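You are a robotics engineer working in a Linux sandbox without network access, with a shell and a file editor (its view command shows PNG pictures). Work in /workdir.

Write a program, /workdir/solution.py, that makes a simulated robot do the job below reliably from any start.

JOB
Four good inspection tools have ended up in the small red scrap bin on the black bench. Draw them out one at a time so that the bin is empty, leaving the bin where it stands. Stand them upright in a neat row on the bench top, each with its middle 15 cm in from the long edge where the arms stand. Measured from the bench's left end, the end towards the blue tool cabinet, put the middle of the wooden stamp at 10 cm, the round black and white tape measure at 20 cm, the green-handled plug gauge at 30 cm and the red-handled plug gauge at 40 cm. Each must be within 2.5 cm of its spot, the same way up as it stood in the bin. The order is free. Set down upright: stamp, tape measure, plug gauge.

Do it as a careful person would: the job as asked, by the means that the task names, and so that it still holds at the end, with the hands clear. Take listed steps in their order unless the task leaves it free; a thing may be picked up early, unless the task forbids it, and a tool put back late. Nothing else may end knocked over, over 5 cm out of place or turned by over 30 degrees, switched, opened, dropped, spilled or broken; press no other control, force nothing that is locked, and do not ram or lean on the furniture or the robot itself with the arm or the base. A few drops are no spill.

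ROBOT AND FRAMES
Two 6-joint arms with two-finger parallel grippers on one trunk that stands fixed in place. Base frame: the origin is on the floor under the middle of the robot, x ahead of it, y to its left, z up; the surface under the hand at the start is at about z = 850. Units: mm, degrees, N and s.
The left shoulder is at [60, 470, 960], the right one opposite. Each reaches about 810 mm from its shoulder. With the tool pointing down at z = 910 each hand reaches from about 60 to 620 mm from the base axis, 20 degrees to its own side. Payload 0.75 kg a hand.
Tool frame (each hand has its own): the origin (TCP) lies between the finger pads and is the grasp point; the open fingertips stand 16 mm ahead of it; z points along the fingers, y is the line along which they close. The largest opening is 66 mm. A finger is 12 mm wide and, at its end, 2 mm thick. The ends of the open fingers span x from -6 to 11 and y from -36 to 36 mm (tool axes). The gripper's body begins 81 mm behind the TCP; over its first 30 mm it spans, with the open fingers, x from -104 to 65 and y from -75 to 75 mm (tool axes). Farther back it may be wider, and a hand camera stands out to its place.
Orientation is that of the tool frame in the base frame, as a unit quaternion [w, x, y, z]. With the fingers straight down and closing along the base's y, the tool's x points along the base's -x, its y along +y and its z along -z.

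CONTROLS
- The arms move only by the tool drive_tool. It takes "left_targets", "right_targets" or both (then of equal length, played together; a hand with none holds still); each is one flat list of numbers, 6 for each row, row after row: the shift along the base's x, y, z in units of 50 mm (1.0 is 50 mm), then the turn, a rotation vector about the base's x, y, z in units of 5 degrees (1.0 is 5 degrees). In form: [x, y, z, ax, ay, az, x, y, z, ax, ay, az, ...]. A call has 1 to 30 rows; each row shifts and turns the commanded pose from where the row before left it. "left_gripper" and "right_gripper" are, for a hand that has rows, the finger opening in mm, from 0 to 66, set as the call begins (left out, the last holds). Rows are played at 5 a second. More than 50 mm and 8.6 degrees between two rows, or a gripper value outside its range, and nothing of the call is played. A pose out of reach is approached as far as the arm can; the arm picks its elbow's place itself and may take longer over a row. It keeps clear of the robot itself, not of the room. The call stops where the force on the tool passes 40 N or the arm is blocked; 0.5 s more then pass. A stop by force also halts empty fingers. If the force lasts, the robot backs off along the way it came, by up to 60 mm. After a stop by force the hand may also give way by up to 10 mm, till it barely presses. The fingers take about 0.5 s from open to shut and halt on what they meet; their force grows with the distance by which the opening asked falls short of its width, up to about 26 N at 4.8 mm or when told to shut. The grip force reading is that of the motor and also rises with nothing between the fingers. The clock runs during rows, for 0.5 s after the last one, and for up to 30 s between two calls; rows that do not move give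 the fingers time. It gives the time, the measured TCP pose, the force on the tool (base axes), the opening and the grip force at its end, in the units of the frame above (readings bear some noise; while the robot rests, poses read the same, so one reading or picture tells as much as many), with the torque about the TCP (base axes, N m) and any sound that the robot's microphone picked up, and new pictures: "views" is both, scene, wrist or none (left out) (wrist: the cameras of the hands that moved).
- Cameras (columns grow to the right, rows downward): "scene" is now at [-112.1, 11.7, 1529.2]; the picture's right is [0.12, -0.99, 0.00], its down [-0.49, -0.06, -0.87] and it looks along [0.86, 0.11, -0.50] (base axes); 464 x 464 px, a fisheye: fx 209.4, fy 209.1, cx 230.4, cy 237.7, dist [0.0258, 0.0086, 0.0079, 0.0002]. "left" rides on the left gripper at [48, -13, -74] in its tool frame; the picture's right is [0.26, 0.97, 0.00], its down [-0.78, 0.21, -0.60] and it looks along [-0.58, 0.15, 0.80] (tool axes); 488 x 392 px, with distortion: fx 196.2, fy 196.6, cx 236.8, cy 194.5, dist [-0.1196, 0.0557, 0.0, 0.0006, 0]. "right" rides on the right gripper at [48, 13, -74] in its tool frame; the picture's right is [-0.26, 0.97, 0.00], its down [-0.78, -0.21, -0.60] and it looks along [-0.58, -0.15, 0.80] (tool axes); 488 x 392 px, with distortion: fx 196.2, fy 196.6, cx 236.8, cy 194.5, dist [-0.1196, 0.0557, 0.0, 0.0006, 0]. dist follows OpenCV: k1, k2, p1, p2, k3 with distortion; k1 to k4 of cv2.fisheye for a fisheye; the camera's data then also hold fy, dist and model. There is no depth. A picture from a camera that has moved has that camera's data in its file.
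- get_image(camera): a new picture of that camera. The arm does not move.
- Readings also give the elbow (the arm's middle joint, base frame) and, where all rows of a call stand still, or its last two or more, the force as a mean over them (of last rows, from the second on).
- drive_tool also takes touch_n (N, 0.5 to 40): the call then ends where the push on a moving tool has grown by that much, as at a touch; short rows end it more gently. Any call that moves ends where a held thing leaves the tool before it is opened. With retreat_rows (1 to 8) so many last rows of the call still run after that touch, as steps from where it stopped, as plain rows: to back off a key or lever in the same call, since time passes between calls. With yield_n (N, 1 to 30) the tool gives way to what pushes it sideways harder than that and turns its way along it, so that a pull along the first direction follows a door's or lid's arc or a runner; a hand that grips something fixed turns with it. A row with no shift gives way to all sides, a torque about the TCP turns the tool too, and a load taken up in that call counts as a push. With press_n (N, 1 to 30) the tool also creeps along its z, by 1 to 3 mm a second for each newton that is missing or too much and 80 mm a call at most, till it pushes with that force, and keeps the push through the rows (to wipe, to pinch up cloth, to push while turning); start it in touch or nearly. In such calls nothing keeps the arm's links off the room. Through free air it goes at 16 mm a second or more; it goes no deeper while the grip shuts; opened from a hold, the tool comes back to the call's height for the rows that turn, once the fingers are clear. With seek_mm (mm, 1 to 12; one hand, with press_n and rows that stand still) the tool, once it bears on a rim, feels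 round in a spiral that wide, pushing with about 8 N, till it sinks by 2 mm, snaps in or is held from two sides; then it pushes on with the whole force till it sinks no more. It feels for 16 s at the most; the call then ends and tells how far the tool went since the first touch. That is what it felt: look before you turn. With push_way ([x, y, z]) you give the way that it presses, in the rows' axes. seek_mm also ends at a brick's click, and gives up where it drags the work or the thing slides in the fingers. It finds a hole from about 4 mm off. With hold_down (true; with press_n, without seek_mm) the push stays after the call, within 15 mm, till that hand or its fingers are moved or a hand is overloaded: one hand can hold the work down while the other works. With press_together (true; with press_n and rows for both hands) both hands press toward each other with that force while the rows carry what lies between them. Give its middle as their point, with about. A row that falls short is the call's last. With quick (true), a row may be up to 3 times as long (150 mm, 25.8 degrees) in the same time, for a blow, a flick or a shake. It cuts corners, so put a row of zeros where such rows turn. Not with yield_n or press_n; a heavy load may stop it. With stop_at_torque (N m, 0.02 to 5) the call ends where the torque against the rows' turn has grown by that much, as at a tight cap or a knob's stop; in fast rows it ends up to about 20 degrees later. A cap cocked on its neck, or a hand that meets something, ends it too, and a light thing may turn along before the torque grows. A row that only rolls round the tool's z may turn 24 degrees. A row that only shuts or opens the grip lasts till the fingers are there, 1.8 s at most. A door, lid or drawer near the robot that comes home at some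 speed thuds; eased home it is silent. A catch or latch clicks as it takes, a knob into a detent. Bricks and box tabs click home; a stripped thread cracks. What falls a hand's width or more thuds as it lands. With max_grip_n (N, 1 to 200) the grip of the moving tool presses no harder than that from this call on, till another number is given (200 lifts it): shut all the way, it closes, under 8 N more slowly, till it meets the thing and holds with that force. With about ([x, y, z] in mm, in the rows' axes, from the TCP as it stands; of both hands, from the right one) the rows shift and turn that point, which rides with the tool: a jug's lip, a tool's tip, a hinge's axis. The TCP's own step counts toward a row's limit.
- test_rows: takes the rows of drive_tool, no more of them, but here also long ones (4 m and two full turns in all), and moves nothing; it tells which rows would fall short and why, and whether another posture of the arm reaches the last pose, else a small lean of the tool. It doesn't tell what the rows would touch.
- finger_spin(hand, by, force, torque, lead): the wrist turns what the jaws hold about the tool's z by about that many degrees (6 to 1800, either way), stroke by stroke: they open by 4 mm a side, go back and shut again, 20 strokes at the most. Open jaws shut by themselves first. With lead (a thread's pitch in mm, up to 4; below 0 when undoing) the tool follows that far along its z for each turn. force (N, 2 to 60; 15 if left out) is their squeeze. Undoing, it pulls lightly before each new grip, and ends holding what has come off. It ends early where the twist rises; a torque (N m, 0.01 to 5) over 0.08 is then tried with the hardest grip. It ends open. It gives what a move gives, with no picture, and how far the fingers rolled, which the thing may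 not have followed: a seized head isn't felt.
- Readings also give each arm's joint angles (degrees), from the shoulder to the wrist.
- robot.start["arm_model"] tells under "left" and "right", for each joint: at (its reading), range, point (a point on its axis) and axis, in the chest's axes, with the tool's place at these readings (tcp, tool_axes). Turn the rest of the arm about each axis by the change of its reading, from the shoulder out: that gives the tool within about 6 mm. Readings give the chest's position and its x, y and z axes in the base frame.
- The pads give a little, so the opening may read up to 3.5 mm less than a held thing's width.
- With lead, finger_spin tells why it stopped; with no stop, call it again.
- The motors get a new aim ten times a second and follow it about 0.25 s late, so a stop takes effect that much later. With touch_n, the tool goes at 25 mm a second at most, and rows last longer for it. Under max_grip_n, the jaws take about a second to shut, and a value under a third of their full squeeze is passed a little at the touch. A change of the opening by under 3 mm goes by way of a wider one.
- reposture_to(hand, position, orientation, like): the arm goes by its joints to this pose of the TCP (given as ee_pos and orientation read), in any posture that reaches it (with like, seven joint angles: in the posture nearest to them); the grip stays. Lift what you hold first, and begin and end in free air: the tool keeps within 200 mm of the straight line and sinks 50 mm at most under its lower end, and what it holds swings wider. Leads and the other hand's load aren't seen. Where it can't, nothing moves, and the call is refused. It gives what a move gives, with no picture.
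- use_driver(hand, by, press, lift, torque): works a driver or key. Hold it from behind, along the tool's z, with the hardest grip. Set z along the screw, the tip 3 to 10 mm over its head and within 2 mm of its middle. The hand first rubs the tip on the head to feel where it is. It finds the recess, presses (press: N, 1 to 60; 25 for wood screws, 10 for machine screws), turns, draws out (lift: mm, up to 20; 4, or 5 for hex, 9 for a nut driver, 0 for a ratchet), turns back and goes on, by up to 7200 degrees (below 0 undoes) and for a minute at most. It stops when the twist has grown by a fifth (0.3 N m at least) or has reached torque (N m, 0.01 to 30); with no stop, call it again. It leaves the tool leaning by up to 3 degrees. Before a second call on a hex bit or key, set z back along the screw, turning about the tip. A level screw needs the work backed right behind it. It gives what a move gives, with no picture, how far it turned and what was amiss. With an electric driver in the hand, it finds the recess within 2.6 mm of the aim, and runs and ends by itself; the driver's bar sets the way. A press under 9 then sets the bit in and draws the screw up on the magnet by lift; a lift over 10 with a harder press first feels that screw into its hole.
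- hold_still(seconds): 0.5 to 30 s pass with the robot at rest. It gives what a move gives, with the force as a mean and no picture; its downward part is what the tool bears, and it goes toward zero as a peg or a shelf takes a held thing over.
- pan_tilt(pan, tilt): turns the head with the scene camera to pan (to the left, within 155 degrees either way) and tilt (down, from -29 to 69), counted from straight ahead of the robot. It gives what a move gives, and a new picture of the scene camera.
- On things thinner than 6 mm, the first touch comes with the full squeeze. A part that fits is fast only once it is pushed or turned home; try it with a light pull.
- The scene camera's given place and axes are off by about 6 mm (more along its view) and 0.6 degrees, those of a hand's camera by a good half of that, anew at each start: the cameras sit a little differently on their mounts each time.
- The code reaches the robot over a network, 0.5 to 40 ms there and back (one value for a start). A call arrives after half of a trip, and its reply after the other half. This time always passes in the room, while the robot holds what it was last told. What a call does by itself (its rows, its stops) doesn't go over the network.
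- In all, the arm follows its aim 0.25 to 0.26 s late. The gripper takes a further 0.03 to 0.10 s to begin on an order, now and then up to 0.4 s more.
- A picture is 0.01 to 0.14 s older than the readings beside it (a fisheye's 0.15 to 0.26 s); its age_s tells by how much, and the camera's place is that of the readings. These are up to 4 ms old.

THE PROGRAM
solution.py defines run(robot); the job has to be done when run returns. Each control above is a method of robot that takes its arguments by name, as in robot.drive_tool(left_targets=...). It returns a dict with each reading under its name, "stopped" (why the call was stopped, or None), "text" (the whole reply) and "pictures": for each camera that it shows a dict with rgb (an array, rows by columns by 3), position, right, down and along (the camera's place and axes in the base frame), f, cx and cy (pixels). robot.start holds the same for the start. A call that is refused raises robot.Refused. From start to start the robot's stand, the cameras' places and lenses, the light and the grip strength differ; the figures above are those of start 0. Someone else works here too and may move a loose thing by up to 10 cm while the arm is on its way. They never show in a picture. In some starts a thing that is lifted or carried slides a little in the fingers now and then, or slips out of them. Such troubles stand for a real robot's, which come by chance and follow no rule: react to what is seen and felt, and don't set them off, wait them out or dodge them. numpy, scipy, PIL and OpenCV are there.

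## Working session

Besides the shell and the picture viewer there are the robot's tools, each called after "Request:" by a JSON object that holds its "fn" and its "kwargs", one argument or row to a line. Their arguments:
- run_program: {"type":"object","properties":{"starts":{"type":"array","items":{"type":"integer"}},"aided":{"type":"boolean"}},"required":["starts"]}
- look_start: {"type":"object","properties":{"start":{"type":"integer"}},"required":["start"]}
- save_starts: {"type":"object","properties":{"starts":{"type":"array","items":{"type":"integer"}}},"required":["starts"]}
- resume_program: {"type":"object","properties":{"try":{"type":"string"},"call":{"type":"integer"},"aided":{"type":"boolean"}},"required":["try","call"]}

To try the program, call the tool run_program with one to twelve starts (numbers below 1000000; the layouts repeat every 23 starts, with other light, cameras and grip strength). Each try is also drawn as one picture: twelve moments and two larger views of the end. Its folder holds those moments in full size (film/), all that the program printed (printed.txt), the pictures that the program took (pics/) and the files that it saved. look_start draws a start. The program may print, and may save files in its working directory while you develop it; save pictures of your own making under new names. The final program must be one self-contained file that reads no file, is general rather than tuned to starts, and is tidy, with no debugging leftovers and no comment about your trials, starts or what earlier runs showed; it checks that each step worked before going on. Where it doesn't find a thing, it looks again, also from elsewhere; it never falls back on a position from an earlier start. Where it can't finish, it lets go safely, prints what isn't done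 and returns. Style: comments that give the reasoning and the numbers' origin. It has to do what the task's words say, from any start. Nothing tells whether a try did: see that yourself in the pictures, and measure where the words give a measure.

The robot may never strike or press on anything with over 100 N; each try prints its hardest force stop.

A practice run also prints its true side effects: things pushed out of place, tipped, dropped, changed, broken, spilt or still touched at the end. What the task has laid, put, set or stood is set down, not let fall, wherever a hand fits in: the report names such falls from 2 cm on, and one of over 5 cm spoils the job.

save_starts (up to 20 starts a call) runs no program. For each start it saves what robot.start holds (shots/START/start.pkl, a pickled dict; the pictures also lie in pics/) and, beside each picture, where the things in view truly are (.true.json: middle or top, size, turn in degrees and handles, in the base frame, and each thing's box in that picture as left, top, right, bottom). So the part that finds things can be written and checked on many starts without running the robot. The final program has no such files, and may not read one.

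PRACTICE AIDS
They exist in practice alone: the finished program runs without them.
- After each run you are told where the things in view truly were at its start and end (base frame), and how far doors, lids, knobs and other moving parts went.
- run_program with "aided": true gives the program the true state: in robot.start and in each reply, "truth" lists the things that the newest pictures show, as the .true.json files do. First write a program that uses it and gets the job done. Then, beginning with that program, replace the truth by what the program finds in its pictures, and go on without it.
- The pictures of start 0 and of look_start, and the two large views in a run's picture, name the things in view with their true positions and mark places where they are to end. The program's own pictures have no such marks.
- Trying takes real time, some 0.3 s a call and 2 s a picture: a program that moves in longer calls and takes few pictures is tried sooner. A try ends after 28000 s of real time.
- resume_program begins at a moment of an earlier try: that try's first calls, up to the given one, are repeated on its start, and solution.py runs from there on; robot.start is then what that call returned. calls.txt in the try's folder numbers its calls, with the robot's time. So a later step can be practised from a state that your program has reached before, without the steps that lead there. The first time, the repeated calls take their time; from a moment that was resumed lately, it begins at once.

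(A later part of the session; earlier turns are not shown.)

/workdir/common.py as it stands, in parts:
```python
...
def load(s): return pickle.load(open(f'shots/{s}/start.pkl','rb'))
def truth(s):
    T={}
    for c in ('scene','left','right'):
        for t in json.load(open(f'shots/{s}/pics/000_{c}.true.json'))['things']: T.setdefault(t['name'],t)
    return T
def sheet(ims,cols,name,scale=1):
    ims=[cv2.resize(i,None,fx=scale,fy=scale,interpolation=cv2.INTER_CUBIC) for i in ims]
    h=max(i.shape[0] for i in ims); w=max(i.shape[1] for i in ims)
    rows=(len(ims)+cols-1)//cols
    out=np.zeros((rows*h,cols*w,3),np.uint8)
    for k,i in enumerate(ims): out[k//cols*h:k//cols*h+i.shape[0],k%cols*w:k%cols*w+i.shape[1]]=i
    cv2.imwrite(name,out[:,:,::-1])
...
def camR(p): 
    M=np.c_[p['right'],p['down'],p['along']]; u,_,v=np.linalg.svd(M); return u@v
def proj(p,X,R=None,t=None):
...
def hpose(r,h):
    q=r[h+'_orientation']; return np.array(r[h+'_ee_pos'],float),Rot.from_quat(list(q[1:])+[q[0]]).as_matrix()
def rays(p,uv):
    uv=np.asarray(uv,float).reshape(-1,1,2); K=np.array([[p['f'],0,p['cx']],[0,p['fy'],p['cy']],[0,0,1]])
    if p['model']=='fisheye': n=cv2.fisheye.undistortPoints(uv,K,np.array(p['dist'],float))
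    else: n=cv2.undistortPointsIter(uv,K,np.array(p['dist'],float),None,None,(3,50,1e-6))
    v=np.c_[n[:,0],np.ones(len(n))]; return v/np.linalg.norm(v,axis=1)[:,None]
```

```bash
cd /workdir; export OMP_NUM_THREADS=1 OPENBLAS_NUM_THREADS=1; (python3 sfm.py runs/005_start1 runs/005_start2 runs/005_start5 & python3 sfm.py runs/005_start3 runs/005_start4; wait)
cat > t2.py <<'E'
from common import *
import sys
def fk(m,q):
    R=np.eye(3); t=np.zeros(3); ax=[];pt=[]
    for k in (0,1,3,4,5,6):
        a=np.array(m['axis'][k]); a/=np.linalg.norm(a); p=np.array(m['point'][k])
        ax.append(R@a); pt.append(R@p+t+[0,0,960])
        Q=Rot.from_rotvec(a*np.radians(q[k]-m['at'][k])).as_matrix(); t=R@(p-Q@p)+t; R=R@Q
    return np.array(ax),np.array(pt),R@m['tcp']+t+[0,0,960]
for s in range(6):
    S=pickle.load(open(f'runs/005_start{s}/sfm.pkl','rb')); am=load(s)['arm_model']
    A=[];b=[];names=[]; tag=[]
    for i,(h,r) in enumerate(S['V']):
        n=((S['oi']==i)&(S['e']<1.5)).sum()
        if n<40: continue
        p=r['pictures'][h]; ax,pt,_=fk(am[h],r[h+'_joint angles']); tcp,Rt=hpose(r,h); c=p['position']
        d=np.r_[S['ts'][i]-c,np.degrees(Rot.from_matrix(S['Rs'][i]@camR(p).T).as_rotvec())]
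        J=np.c_[np.cross(ax,c-pt)*np.pi/180,ax].T
        # gravity torque
        masses=[((pt[1]+pt[2])/2,0.8,1),((pt[2]+pt[4])/2,0.75,2),(tcp-Rt[:,2]*110-Rt[:,0]*10,0.7,5)]
        tau=np.array([sum(np.cross(m-pt[k],[0,0,-9.81*w])@ax[k]/1000 for m,w,l in masses if l>=k) for k in range(6)])
        Jh=np.c_[J,(J*tau)[:,1:5],np.r_[Rt,np.zeros((3,3))],np.r_[np.zeros((3,3)),Rt]]
        G=np.c_[np.eye(6)[:,:3],np.c_[np.cross(np.eye(3),c-[400,0,1100])*np.pi/180,np.eye(3)].T,np.r_[(c-[400,0,1100])/100,0,0,0]]
        w=np.array([1,1,1,4,4,4])/0.5
        A.append(np.c_[Jh*(h=='right'),Jh*(h=='left'),G]*w[:,None]); b.append(d*w); tag.append(h)
    A=np.vstack(A);b=np.concatenate(b)
    pri=np.r_[([1.5]*6+[.5,.5,1,1]+[3]*3+[.3]*3)*2,[30]*3,[10]*3,5]
    x=np.linalg.lstsq(np.r_[A,np.diag(1/pri)],np.r_[b,np.zeros(len(pri))],rcond=None)[0]
    print(s,len(b)//6,'raw',(b.reshape(-1,6)/w).std(0),'res',((A@x-b).reshape(-1,6)/w).std(0))
    tag=np.array(tag)
    print('  R',x[:16],(b.reshape(-1,6)/w)[tag=='right'].mean(0)[3:]);print('  L',x[16:32],(b.reshape(-1,6)/w)[tag=='left'].mean(0)[3:]);print('  G',x[32:])
E
python3 t2.py
```

```text
runs/005_start3 968 4024 0.3063403938928002 0.8523856858846919
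runs/005_start4 813 3366 0.2935071722982714 0.8538324420677362
runs/005_start1 1029 4169 0.29950245827417626 0.8508035500119933
runs/005_start2 996 4285 0.3109885324238179 0.8490081680280047
runs/005_start5 1203 5287 0.32325309605662 0.8549271798751655
0 42 raw [2.4  3.23 1.57 1.11 0.4  0.47] res [0.48 0.37 0.4  0.1  0.1  0.06]
  R [-0.35 -0.35 -0.14  0.44  0.07 -1.86  0.01  0.01 -0.53  0.02 -2.88 -0.53  0.56 -0.11 -0.28 -0.08] [ 1.08 -0.09  1.04]
  L [-0.48 -0.24 -0.39  1.32  0.03  0.33  0.01 -0.04 -0.44 -0.15 -2.96 -0.22  4.2  -0.02 -0.27 -0.  ] [-1.08  0.27  0.16]
  G [-3.68  1.29 -0.77  0.42  0.08 -0.57 -1.59]
1 35 raw [7.79 6.82 2.61 1.91 3.22 0.7 ] res [0.53 0.53 0.59 0.1  0.08 0.06]
  R [-0.81  0.86 -0.4   0.58  0.69  3.58  0.03 -0.13 -0.32  0.28 -2.29 -1.35  6.18 -0.03 -0.01  0.14] [-1.02  2.95 -2.54]
  L [ 1.94  1.12 -1.15 -5.92 -0.92 -1.51 -0.01  0.04 -0.02 -0.54  1.69  4.38 -2.4  -0.1  -0.31  0.01] [ 2.34 -3.36 -1.73]
  G [-10.99   3.3    3.69  -0.88   1.71   1.94  -3.11]
2 34 raw [3.39 5.06 2.98 1.62 0.57 2.31] res [0.36 0.62 0.44 0.12 0.08 0.05]
  R [-0.09 -0.38 -0.    1.81 -3.34  2.79 -0.01  0.05 -0.07 -0.39 -3.96 -0.76 -2.56  0.14  0.11  0.12] [ 2.37 -0.02 -2.68]
  L [-0.22 -0.18 -1.5  -1.61 -0.04  1.54  0.03  0.32 -0.12 -0.21  4.08  0.48 -7.22  0.23  0.24 -0.08] [-0.75 -0.06  1.91]
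  G [-4.1  -6.97 -6.27 -1.4   1.05  0.18 -0.93]
3 34 raw [3.35 3.4  3.23 1.14 2.43 0.92] res [0.56 0.74 0.61 0.08 0.09 0.07]
  R [ 0.87  0.47  0.35 -1.56 -2.62 -1.05 -0.04 -0.05  0.02  0.55  1.35  1.29 -1.07  0.15 -0.42 -0.05] [-0.11 -2.34  1.42]
  L [-1.63  0.72 -1.69  2.63  0.28 -1.35 -0.01  0.35 -0.2  -0.77  3.2  -1.07 -5.97 -0.04  0.03  0.06] [-2.17  2.49 -0.3 ]
  G [-2.54 -5.21 -0.19 -0.41  0.69 -0.37 -1.4 ]
4 32 raw [4.52 3.52 2.94 0.8  1.67 2.51] res [0.44 0.72 0.52 0.14 0.08 0.06]
  R [ 0.3   0.04 -0.86 -0.58 -0.88  0.4  -0.01  0.33 -0.54 -0.31 -1.82  2.65 -2.06 -0.23 -0.04 -0.01] [ 0.21 -1.41 -0.68]
  L [-1.21  0.58 -0.81  2.12  0.37  3.65 -0.03  0.15  0.04 -0.28 -1.71  1.15 -7.21  0.17  0.39 -0.15] [-1.12  1.89  4.36]
  G [-2.68 -3.86 -1.69 -0.16 -0.6  -0.64 -0.46]
5 41 raw [6.4  3.9  2.98 0.61 1.16 3.22] res [0.4  0.43 0.48 0.09 0.06 0.07]
  R [ 1.   -0.36 -0.73 -0.98 -2.98 -3.94  0.05  0.2  -0.13 -0.53  2.74  0.48 -1.61 -0.16 -0.15 -0.15] [ 1.08 -1.23  4.5 ]
  L [-0.25  0.04 -0.54 -1.26  0.23 -1.68  0.05 -0.07 -0.26 -0.42 -4.34  3.09  1.88 -0.16  0.25  0.04] [ 0.33  0.86 -1.93]
  G [-4.98 -5.26 -1.5  -0.59  1.82 -0.48 -1.15]
```

```bash
cd /workdir; cat > t3.py <<'E'
from common import *
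import time
for s in (0,1):
    L=pickle.load(open(f'runs/005_start{s}/log.pkl','rb'))
    for h in ('left','right'):
        o=[]
        for g,_,r in L:
            if g==h and h in r['pictures']:
                t,R=hpose(r,h); p=r['pictures'][h]; o.append(np.r_[R.T@(p['position']-t),np.degrees(Rot.from_matrix(R.T@camR(p)).as_rotvec())])
        print(np.mean(o,0),np.std(o,0))
E
python3 t3.py
cat > cal.py <<'E'
from common import *
import time
J=[0,1,3,4,5,6]
def turn(v): return cv2.Rodrigues(np.radians(np.asarray(v,float)))[0]
def axes(m,q):
    R=np.eye(3); t=np.array([0,0,960.]); ax=[];pt=[]
    for k in J:
        a=np.array(m['axis'][k]); a/=np.linalg.norm(a); p=np.array(m['point'][k])
        ax.append(R@a); pt.append(R@p+t)
        Q=turn(a*(q[k]-m['at'][k])); t=R@(p-Q@p)+t; R=R@Q
    return np.array(ax),np.array(pt),R@m['tcp']+t
def delta(v,th):
    R=np.eye(3);t=np.zeros(3)
    for a,p,d in zip(v['ax'],v['pt'],th[:6]+th[6:12]*v['tau']):
        Q=turn(a*d); t=R@(p-Q@p)+t; R=R@Q
    return R,t
def campose(v,th):
    R,t=delta(v,th); return R@v['R']@turn(th[15:18]), R@(v['c']+v['Rt']@th[12:15])+t
def prep(h,r,am):
    p=r['pictures'][h]; ax,pt,_=axes(am[h],r[h+'_joint angles']); tcp,Rt=hpose(r,h)
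    g=tcp-Rt[:,2]*110-Rt[:,0]*10
    tau=np.einsum('ij,ij->i',np.cross(g-pt,[0,0,-1.]),ax)/100
    gr=(np.sqrt(cv2.cvtColor(p['rgb'],cv2.COLOR_RGB2GRAY)/255)*255).astype(np.uint8)
    k,d=cv2.SIFT_create(1200,3,0.012,12,1.4,enable_precise_upscale=True).detectAndCompute(gr,None)
    uv=np.array([a.pt for a in k])
    return dict(h=h,p=p,ax=ax,pt=pt,tau=tau,R=camR(p),c=p['position'],Rt=Rt,tcp=tcp,uv=uv,d=np.sqrt(d/d.sum(1,keepdims=True)),b=rays(p,uv))
def match(a,b):
    S=a['d']@b['d'].T; m=S.argmax(1); s2=np.partition(S,-2,1)[:,-2:]; ii=np.arange(len(m))
    ok=(S.argmax(0)[m]==ii)&(1-s2[:,1]<0.64*(1-s2[:,0]))&(np.linalg.norm(a['uv']-b['uv'][m],axis=1)>3)
    A,B=a['b'][ok],b['b'][m[ok]]
    if len(A)<12: return A[:0],B[:0]
    E,inl=cv2.findEssentialMat(A[:,:2]/A[:,2:],B[:,:2]/B[:,2:],np.eye(3),cv2.RANSAC,0.99,1.5/196,200)
    if inl is None or inl.sum()<12: return A[:0],B[:0]
    return A[inl[:,0]>0],B[inl[:,0]>0]
SIG=np.array([1.2,1,1,2.5,2.5,2.5, 1e-3,.15,.2,.3,.3,1e-3, 3.5,3.5,3.5,.3,.3,.3])
MU=np.zeros(18)
def solve(V,M,idx,SIG=SIG,MU=MU):
    prs=[(i,j) for i in idx for j in idx if j<i and len(M[i,j][0])]
    I=np.concatenate([[i]*len(M[i,j][0]) for i,j in prs]);K=np.concatenate([[j]*len(M[i,j][0]) for i,j in prs])
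    A=np.vstack([M[p][0] for p in prs]);B=np.vstack([M[p][1] for p in prs])
    def res(x):
        Rs=np.zeros((len(V),3,3));cs=np.zeros((len(V),3))
        for i in idx: Rs[i],cs[i]=campose(V[i],x.reshape(2,-1)[int(V[i]['h']=='left')]*SIG+MU)
        a=np.einsum('nij,nj->ni',Rs[I],A);b=np.einsum('nij,nj->ni',Rs[K],B);t=cs[I]-cs[K]
        ta,tb=np.cross(t,a),np.cross(t,b)
        return 196*(ta*b).sum(1)/np.sqrt((ta**2+tb**2).sum(1))
    x=np.zeros(2*len(SIG))
    for s in (8,5,3,2,1.5,1,.7,.5,.5,.5):
        r=res(x); Jm=np.stack([(res(x+e*1e-3)-r)/1e-3 for e in np.eye(len(x))],1); w=1/(1+(r/s)**2)/max(s,.5)**2
        H=Jm.T@(Jm*w[:,None])+np.eye(len(x)); x=x-np.linalg.solve(H,Jm.T@(w*r)+x)
    cross=np.array([V[i]['h']!=V[k]['h'] for i,k in zip(I,K)])
    return x.reshape(2,-1)*SIG+MU,np.linalg.inv(H),(len(r),np.median(abs(r)).round(3),(abs(r)<1).mean().round(2),(cross&(abs(r)<1)).sum())
def tcps(V,th): return np.array([(lambda R,t:R@v['tcp']+t)(*delta(v,th[int(v['h']=='left')])) for v in V])
if __name__=='__main__':
  for s in range(6):
    L=pickle.load(open(f'runs/005_start{s}/log.pkl','rb')); am=L[0][2]['arm_model']
    V=[prep(h,r,am) for h,_,r in L if h in('left','right') and h in r['pictures']]
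    M={(i,j):match(V[i],V[j]) for i in range(len(V)) for j in range(i)}
    th,C,info=solve(V,M,range(len(V))); print(s,info); print(th)
    if s==0: print(np.sqrt(np.diag(C)).reshape(2,-1)*SIG)
    pickle.dump((V,M,th),open(f'runs/005_start{s}/cal.pkl','wb'))
    t=time.time(); th2,C,info=solve(V,M,[0,2,5,9,13,14,16,19,23,24,25,27,29,31,33,35,38,42])
    d=tcps(V,th2)-tcps(V,th); d0=tcps(V,th*0)-tcps(V,th); print('  sub',info,round(time.time()-t,1),'max',abs(d).max(0),'uncal',abs(d0).max(0))
E
OMP_NUM_THREADS=2 python3 cal.py
```

```text
[ 48.51 -13.2  -74.17 -31.24 -24.04  72.51] [0.32 0.23 0.15 0.05 0.1  0.06]
[ 48.19  13.32 -74.47 -25.67 -33.49 100.83] [0.47 0.42 0.2  0.09 0.07 0.05]
[ 48.07 -12.79 -74.28 -31.14 -23.98  72.5 ] [0.2  0.39 0.23 0.05 0.04 0.03]
[ 48.94  13.45 -74.77 -25.66 -33.38 100.9 ] [0.57 0.59 0.22 0.06 0.06 0.04]
0 (10512, np.float64(0.236), np.float64(0.84), np.int64(1073))
[[-0.38 -0.06  0.46  0.64  0.15 -1.85  0.   -0.   -0.2  -0.21  0.08 -0.   -2.   -0.81  0.44 -0.46  0.26  0.12]
 [-0.34 -0.32  0.45  1.32 -0.26  0.47  0.    0.04 -0.22 -0.28  0.01 -0.   -3.19 -0.3   3.73 -0.28 -0.01  0.04]]
[[0.02 0.13 0.22 0.02 0.04 0.3  0.   0.01 0.06 0.06 0.09 0.   0.14 0.26 0.32 0.03 0.18 0.24]
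 [0.02 0.11 0.17 0.01 0.03 0.3  0.   0.01 0.05 0.07 0.09 0.   0.12 0.24 0.34 0.02 0.18 0.24]]
  sub (1564, np.float64(0.223), np.float64(0.84), np.int64(204)) 1.3 max [0.73 0.49 0.51] uncal [1.53 2.56 3.64]
1 (7792, np.float64(0.268), np.float64(0.8), np.int64(721))
[[-0.79  1.02 -0.13  0.96  0.43  3.8   0.   -0.04 -0.05 -0.08  0.05  0.   -2.27 -1.83  5.62 -0.14 -0.02  0.1 ]
 [ 2.32  0.71  0.15 -5.93 -1.4  -1.36  0.    0.02 -0.14  0.18  0.2  -0.    0.67  4.5  -1.89 -0.28  0.03 -0.  ]]
  sub (1149, np.float64(0.221), np.float64(0.81), np.int64(168)) 1.1 max [2.4  1.78 0.68] uncal [10.46  8.35  7.87]
2 (8434, np.float64(0.258), np.float64(0.79), np.int64(679))
[[ 0.13 -0.32  0.09  1.73 -3.45  2.8   0.   -0.02 -0.01 -0.41 -0.2  -0.   -3.4  -0.77 -2.83 -0.01 -0.24 -0.07]
 [-0.27 -0.19 -0.26 -1.57  0.09  1.59  0.    0.01 -0.05 -0.06  0.07  0.    5.06  0.35 -7.47  0.13 -0.14 -0.17]]
  sub (1140, np.float64(0.316), np.float64(0.77), np.int64(100)) 1.1 max [1.3  1.17 5.09] uncal [ 7.66 13.94  8.47]
3 (7560, np.float64(0.268), np.float64(0.78), np.int64(653))
[[ 0.93  0.39  0.03 -1.49 -2.37 -1.07  0.    0.   -0.02 -0.06 -0.02  0.    1.24  1.18 -3.26 -0.42  0.   -0.06]
 [-1.42  0.15  0.17  2.52 -0.   -1.08  0.   -0.    0.05 -0.03 -0.27 -0.    3.22 -1.47 -4.71 -0.04 -0.03  0.04]]
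  sub (982, np.float64(0.293), np.float64(0.76), np.int64(104)) 1.3 max [2.08 1.13 1.37] uncal [7.96 9.64 5.42]
4 (6554, np.float64(0.262), np.float64(0.77), np.int64(550))
[[ 0.49  0.25 -0.05 -0.65 -0.52  0.37  0.   -0.01 -0.03 -0.13 -0.03  0.   -0.56  2.84 -1.47 -0.14  0.2   0.12]
 [-0.98 -0.17  0.35  2.09 -0.    4.13  0.    0.02  0.   -0.21 -0.16 -0.   -0.53  0.56 -5.6   0.35  0.04 -0.05]]
  sub (842, np.float64(0.287), np.float64(0.73), np.int64(104)) 1.1 max [1.27 0.86 1.38] uncal [2.16 3.47 2.19]
5 (10678, np.float64(0.236), np.float64(0.83), np.int64(1042))
[[ 1.02  0.06  0.06 -0.71 -2.9  -4.15  0.    0.01 -0.09 -0.21 -0.09 -0.    2.65  0.73 -2.7  -0.15  0.18  0.06]
 [-0.19 -0.12  0.1  -1.16  0.03 -1.69  0.    0.01 -0.12  0.02 -0.03 -0.   -5.1   3.06  2.5   0.31  0.2   0.14]]
  sub (1662, np.float64(0.247), np.float64(0.8), np.int64(222)) 1.2 max [1.02 1.44 2.06] uncal [ 8.05 13.59  4.45]
```

```bash
cd /workdir; cat > t4.py <<'E'
from cal import *
import sys
def circ(c,r,ax=2,n=40):
    a=np.linspace(0,2*np.pi,n+1); P=np.zeros((n+1,3)); P[:,(ax+1)%3]=r*np.sin(a); P[:,(ax+2)%3]=r*np.cos(a); return P+c
def rect(c,a,b): return np.array([[a,b,0],[a,-b,0],[-a,-b,0],[-a,b,0],[a,b,0]])+c
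def dens(P): P=np.array(P,float); return np.vstack([np.linspace(a,b,8) for a,b in zip(P,P[1:])])
def draw(v,th,lines,S=4,tool=()):
    R,c=campose(v,th); im=cv2.resize(v['p']['rgb'],None,fx=S,fy=S,interpolation=cv2.INTER_CUBIC); im=(255*(im/255)**0.7).astype(np.uint8)
    dR,dt=delta(v,th); lines=list(lines)+[np.array(l)@(dR@v['Rt']).T+dR@v['tcp']+dt for l in tool]
    for l in lines:
        l=dens(l); l=l[(l-c)@R[:,2]>0.4*np.linalg.norm(l-c,axis=1)]
        if len(l): cv2.polylines(im,[np.round(((proj(v['p'],l,R,c)+.5)*S-.5)*16).astype(np.int32)],False,(0,255,255),1,cv2.LINE_AA,4)
    return im
def scene(e):
    o=np.array([e,0,0]); L=[]
    for y in(-140,-200): L+=[circ([490,y,854],15),circ([490,y,884],15),circ([490,y,969],9,n=6)]
    L+=[rect([355,-170,854],16,31),rect([355,-170,872],16,31),circ([355,-170,916],16),circ([355,-170,916],16,0),circ([355,-170,916],16,1)]
    L+=[circ([404,-170,887],33,0),circ([436,-170,887],33,0),rect([430,-170,975],117.5,75),rect([430,-170,850],117.5,75)]
    L+=[[[300,-400,850],[300,0,850],[300,400,850],[600,400,850],[900,400,850]]]
    return [np.array(l)+o for l in L]
if __name__=='__main__':
    ims=[]
    for s,i in((0,2),(0,11),(1,12),(3,15)):
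        V,M,th=pickle.load(open(f'runs/005_start{s}/cal.pkl','rb')); e=truth(s)['scrap tray']['centre'][0]-430
        ims.append(draw(V[i],th[0],scene(e),3,[rect([2.5,y,16],8.5,1.5) for y in(-34.5,34.5)])[0:930,100:1100])
    sheet(ims,2,'v/a.png')
E
python3 t4.py
```

```text
(no output)
```

View /workdir/v/a.png

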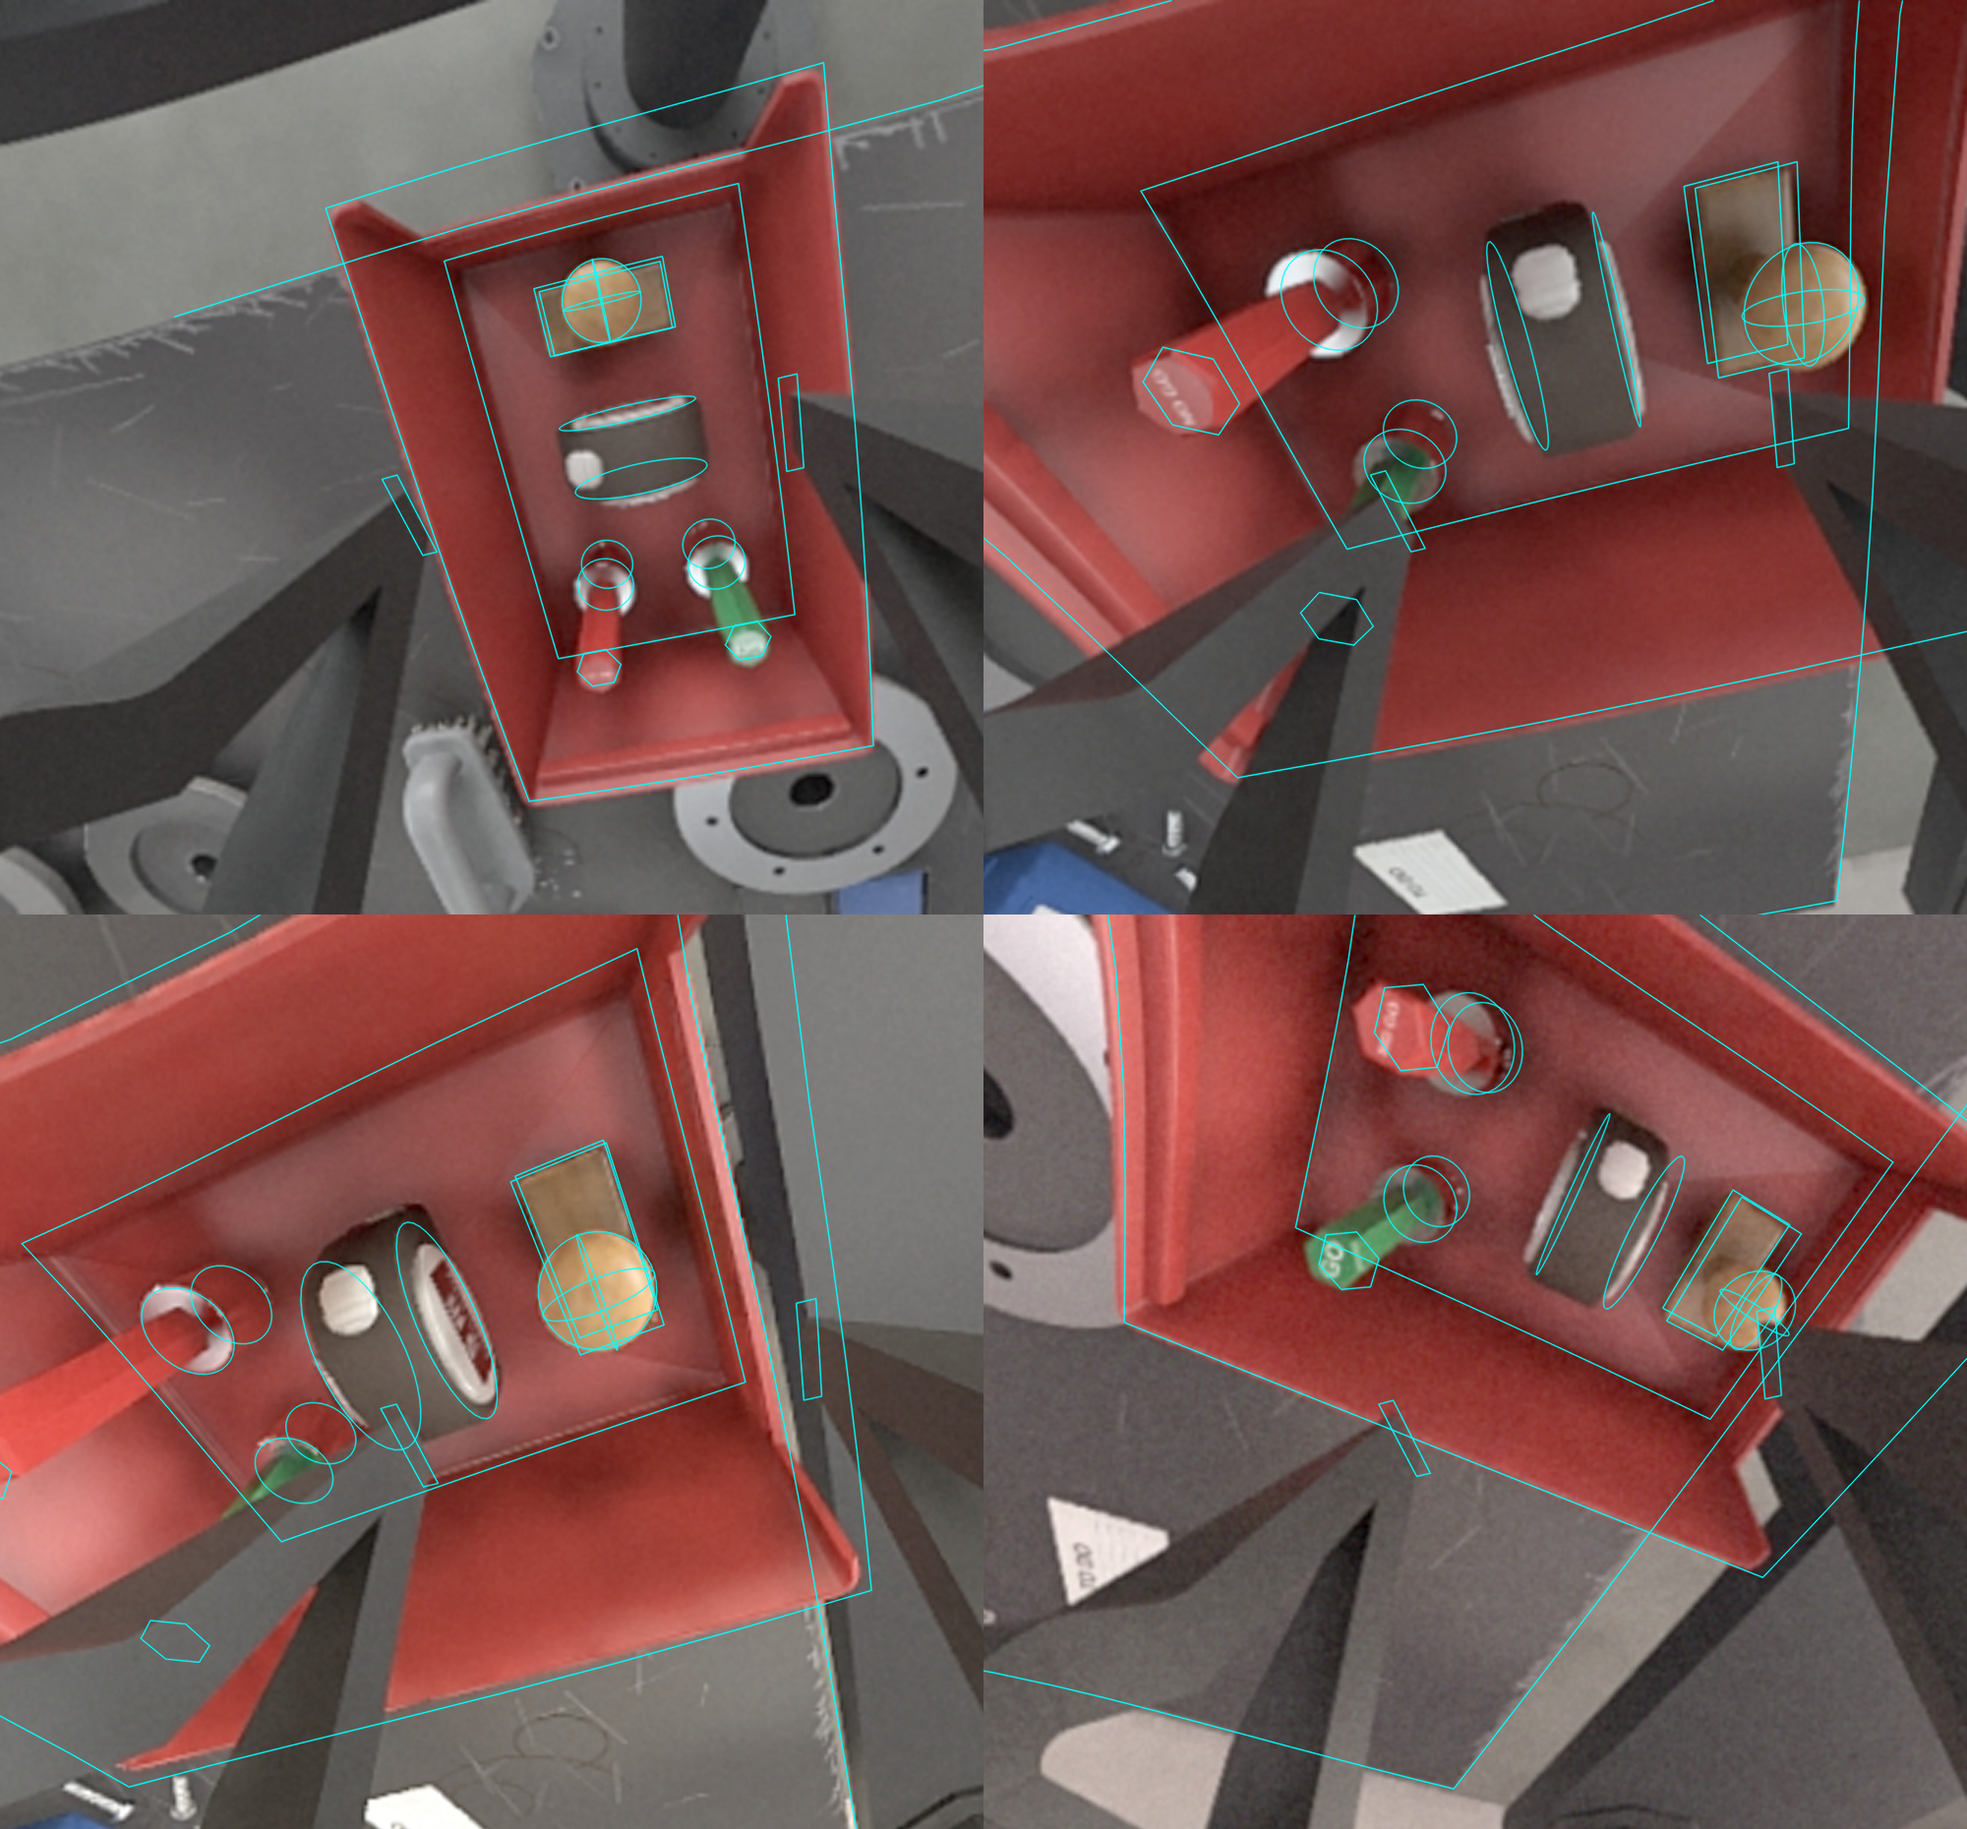

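```bash
cd /workdir; cat > t5.py <<'E'
from t4 import *
L=pickle.load(open('runs/003_start0/log.pkl','rb')); am=L[0][2]['arm_model']
V,M,th=pickle.load(open(f'runs/005_start0/cal.pkl','rb'))
ims=[]
prof=np.array(eval(sys.argv[1]),float)
for i in (23,19,20,22):
    r=L[i][2]; v=prep('right',r,am); g=r['right_finger_gap']/2; T=[]
    for s in(-1,1):
        T+=[[[x,s*g,z],[x,s*(g+y),z]] for z,x,y in prof]+[[[x,s*g,z] for z,x,y in prof],[[-x,s*g,z] for z,x,y in prof],[[x,s*(g+y),z] for z,x,y in prof]]
    im=draw(v,th[0],[],2,T); ims.append(np.clip(im*1.5,0,255).astype(np.uint8)); print(g*2)
sheet(ims,2,'v/a.png',0.85)
E
python3 t5.py "[[16,6,2],[0,9,9],[-20,13,18],[-40,17,27],[-60,21,27]]"
```

```text
65.8
45.1
30.0
0.0
```

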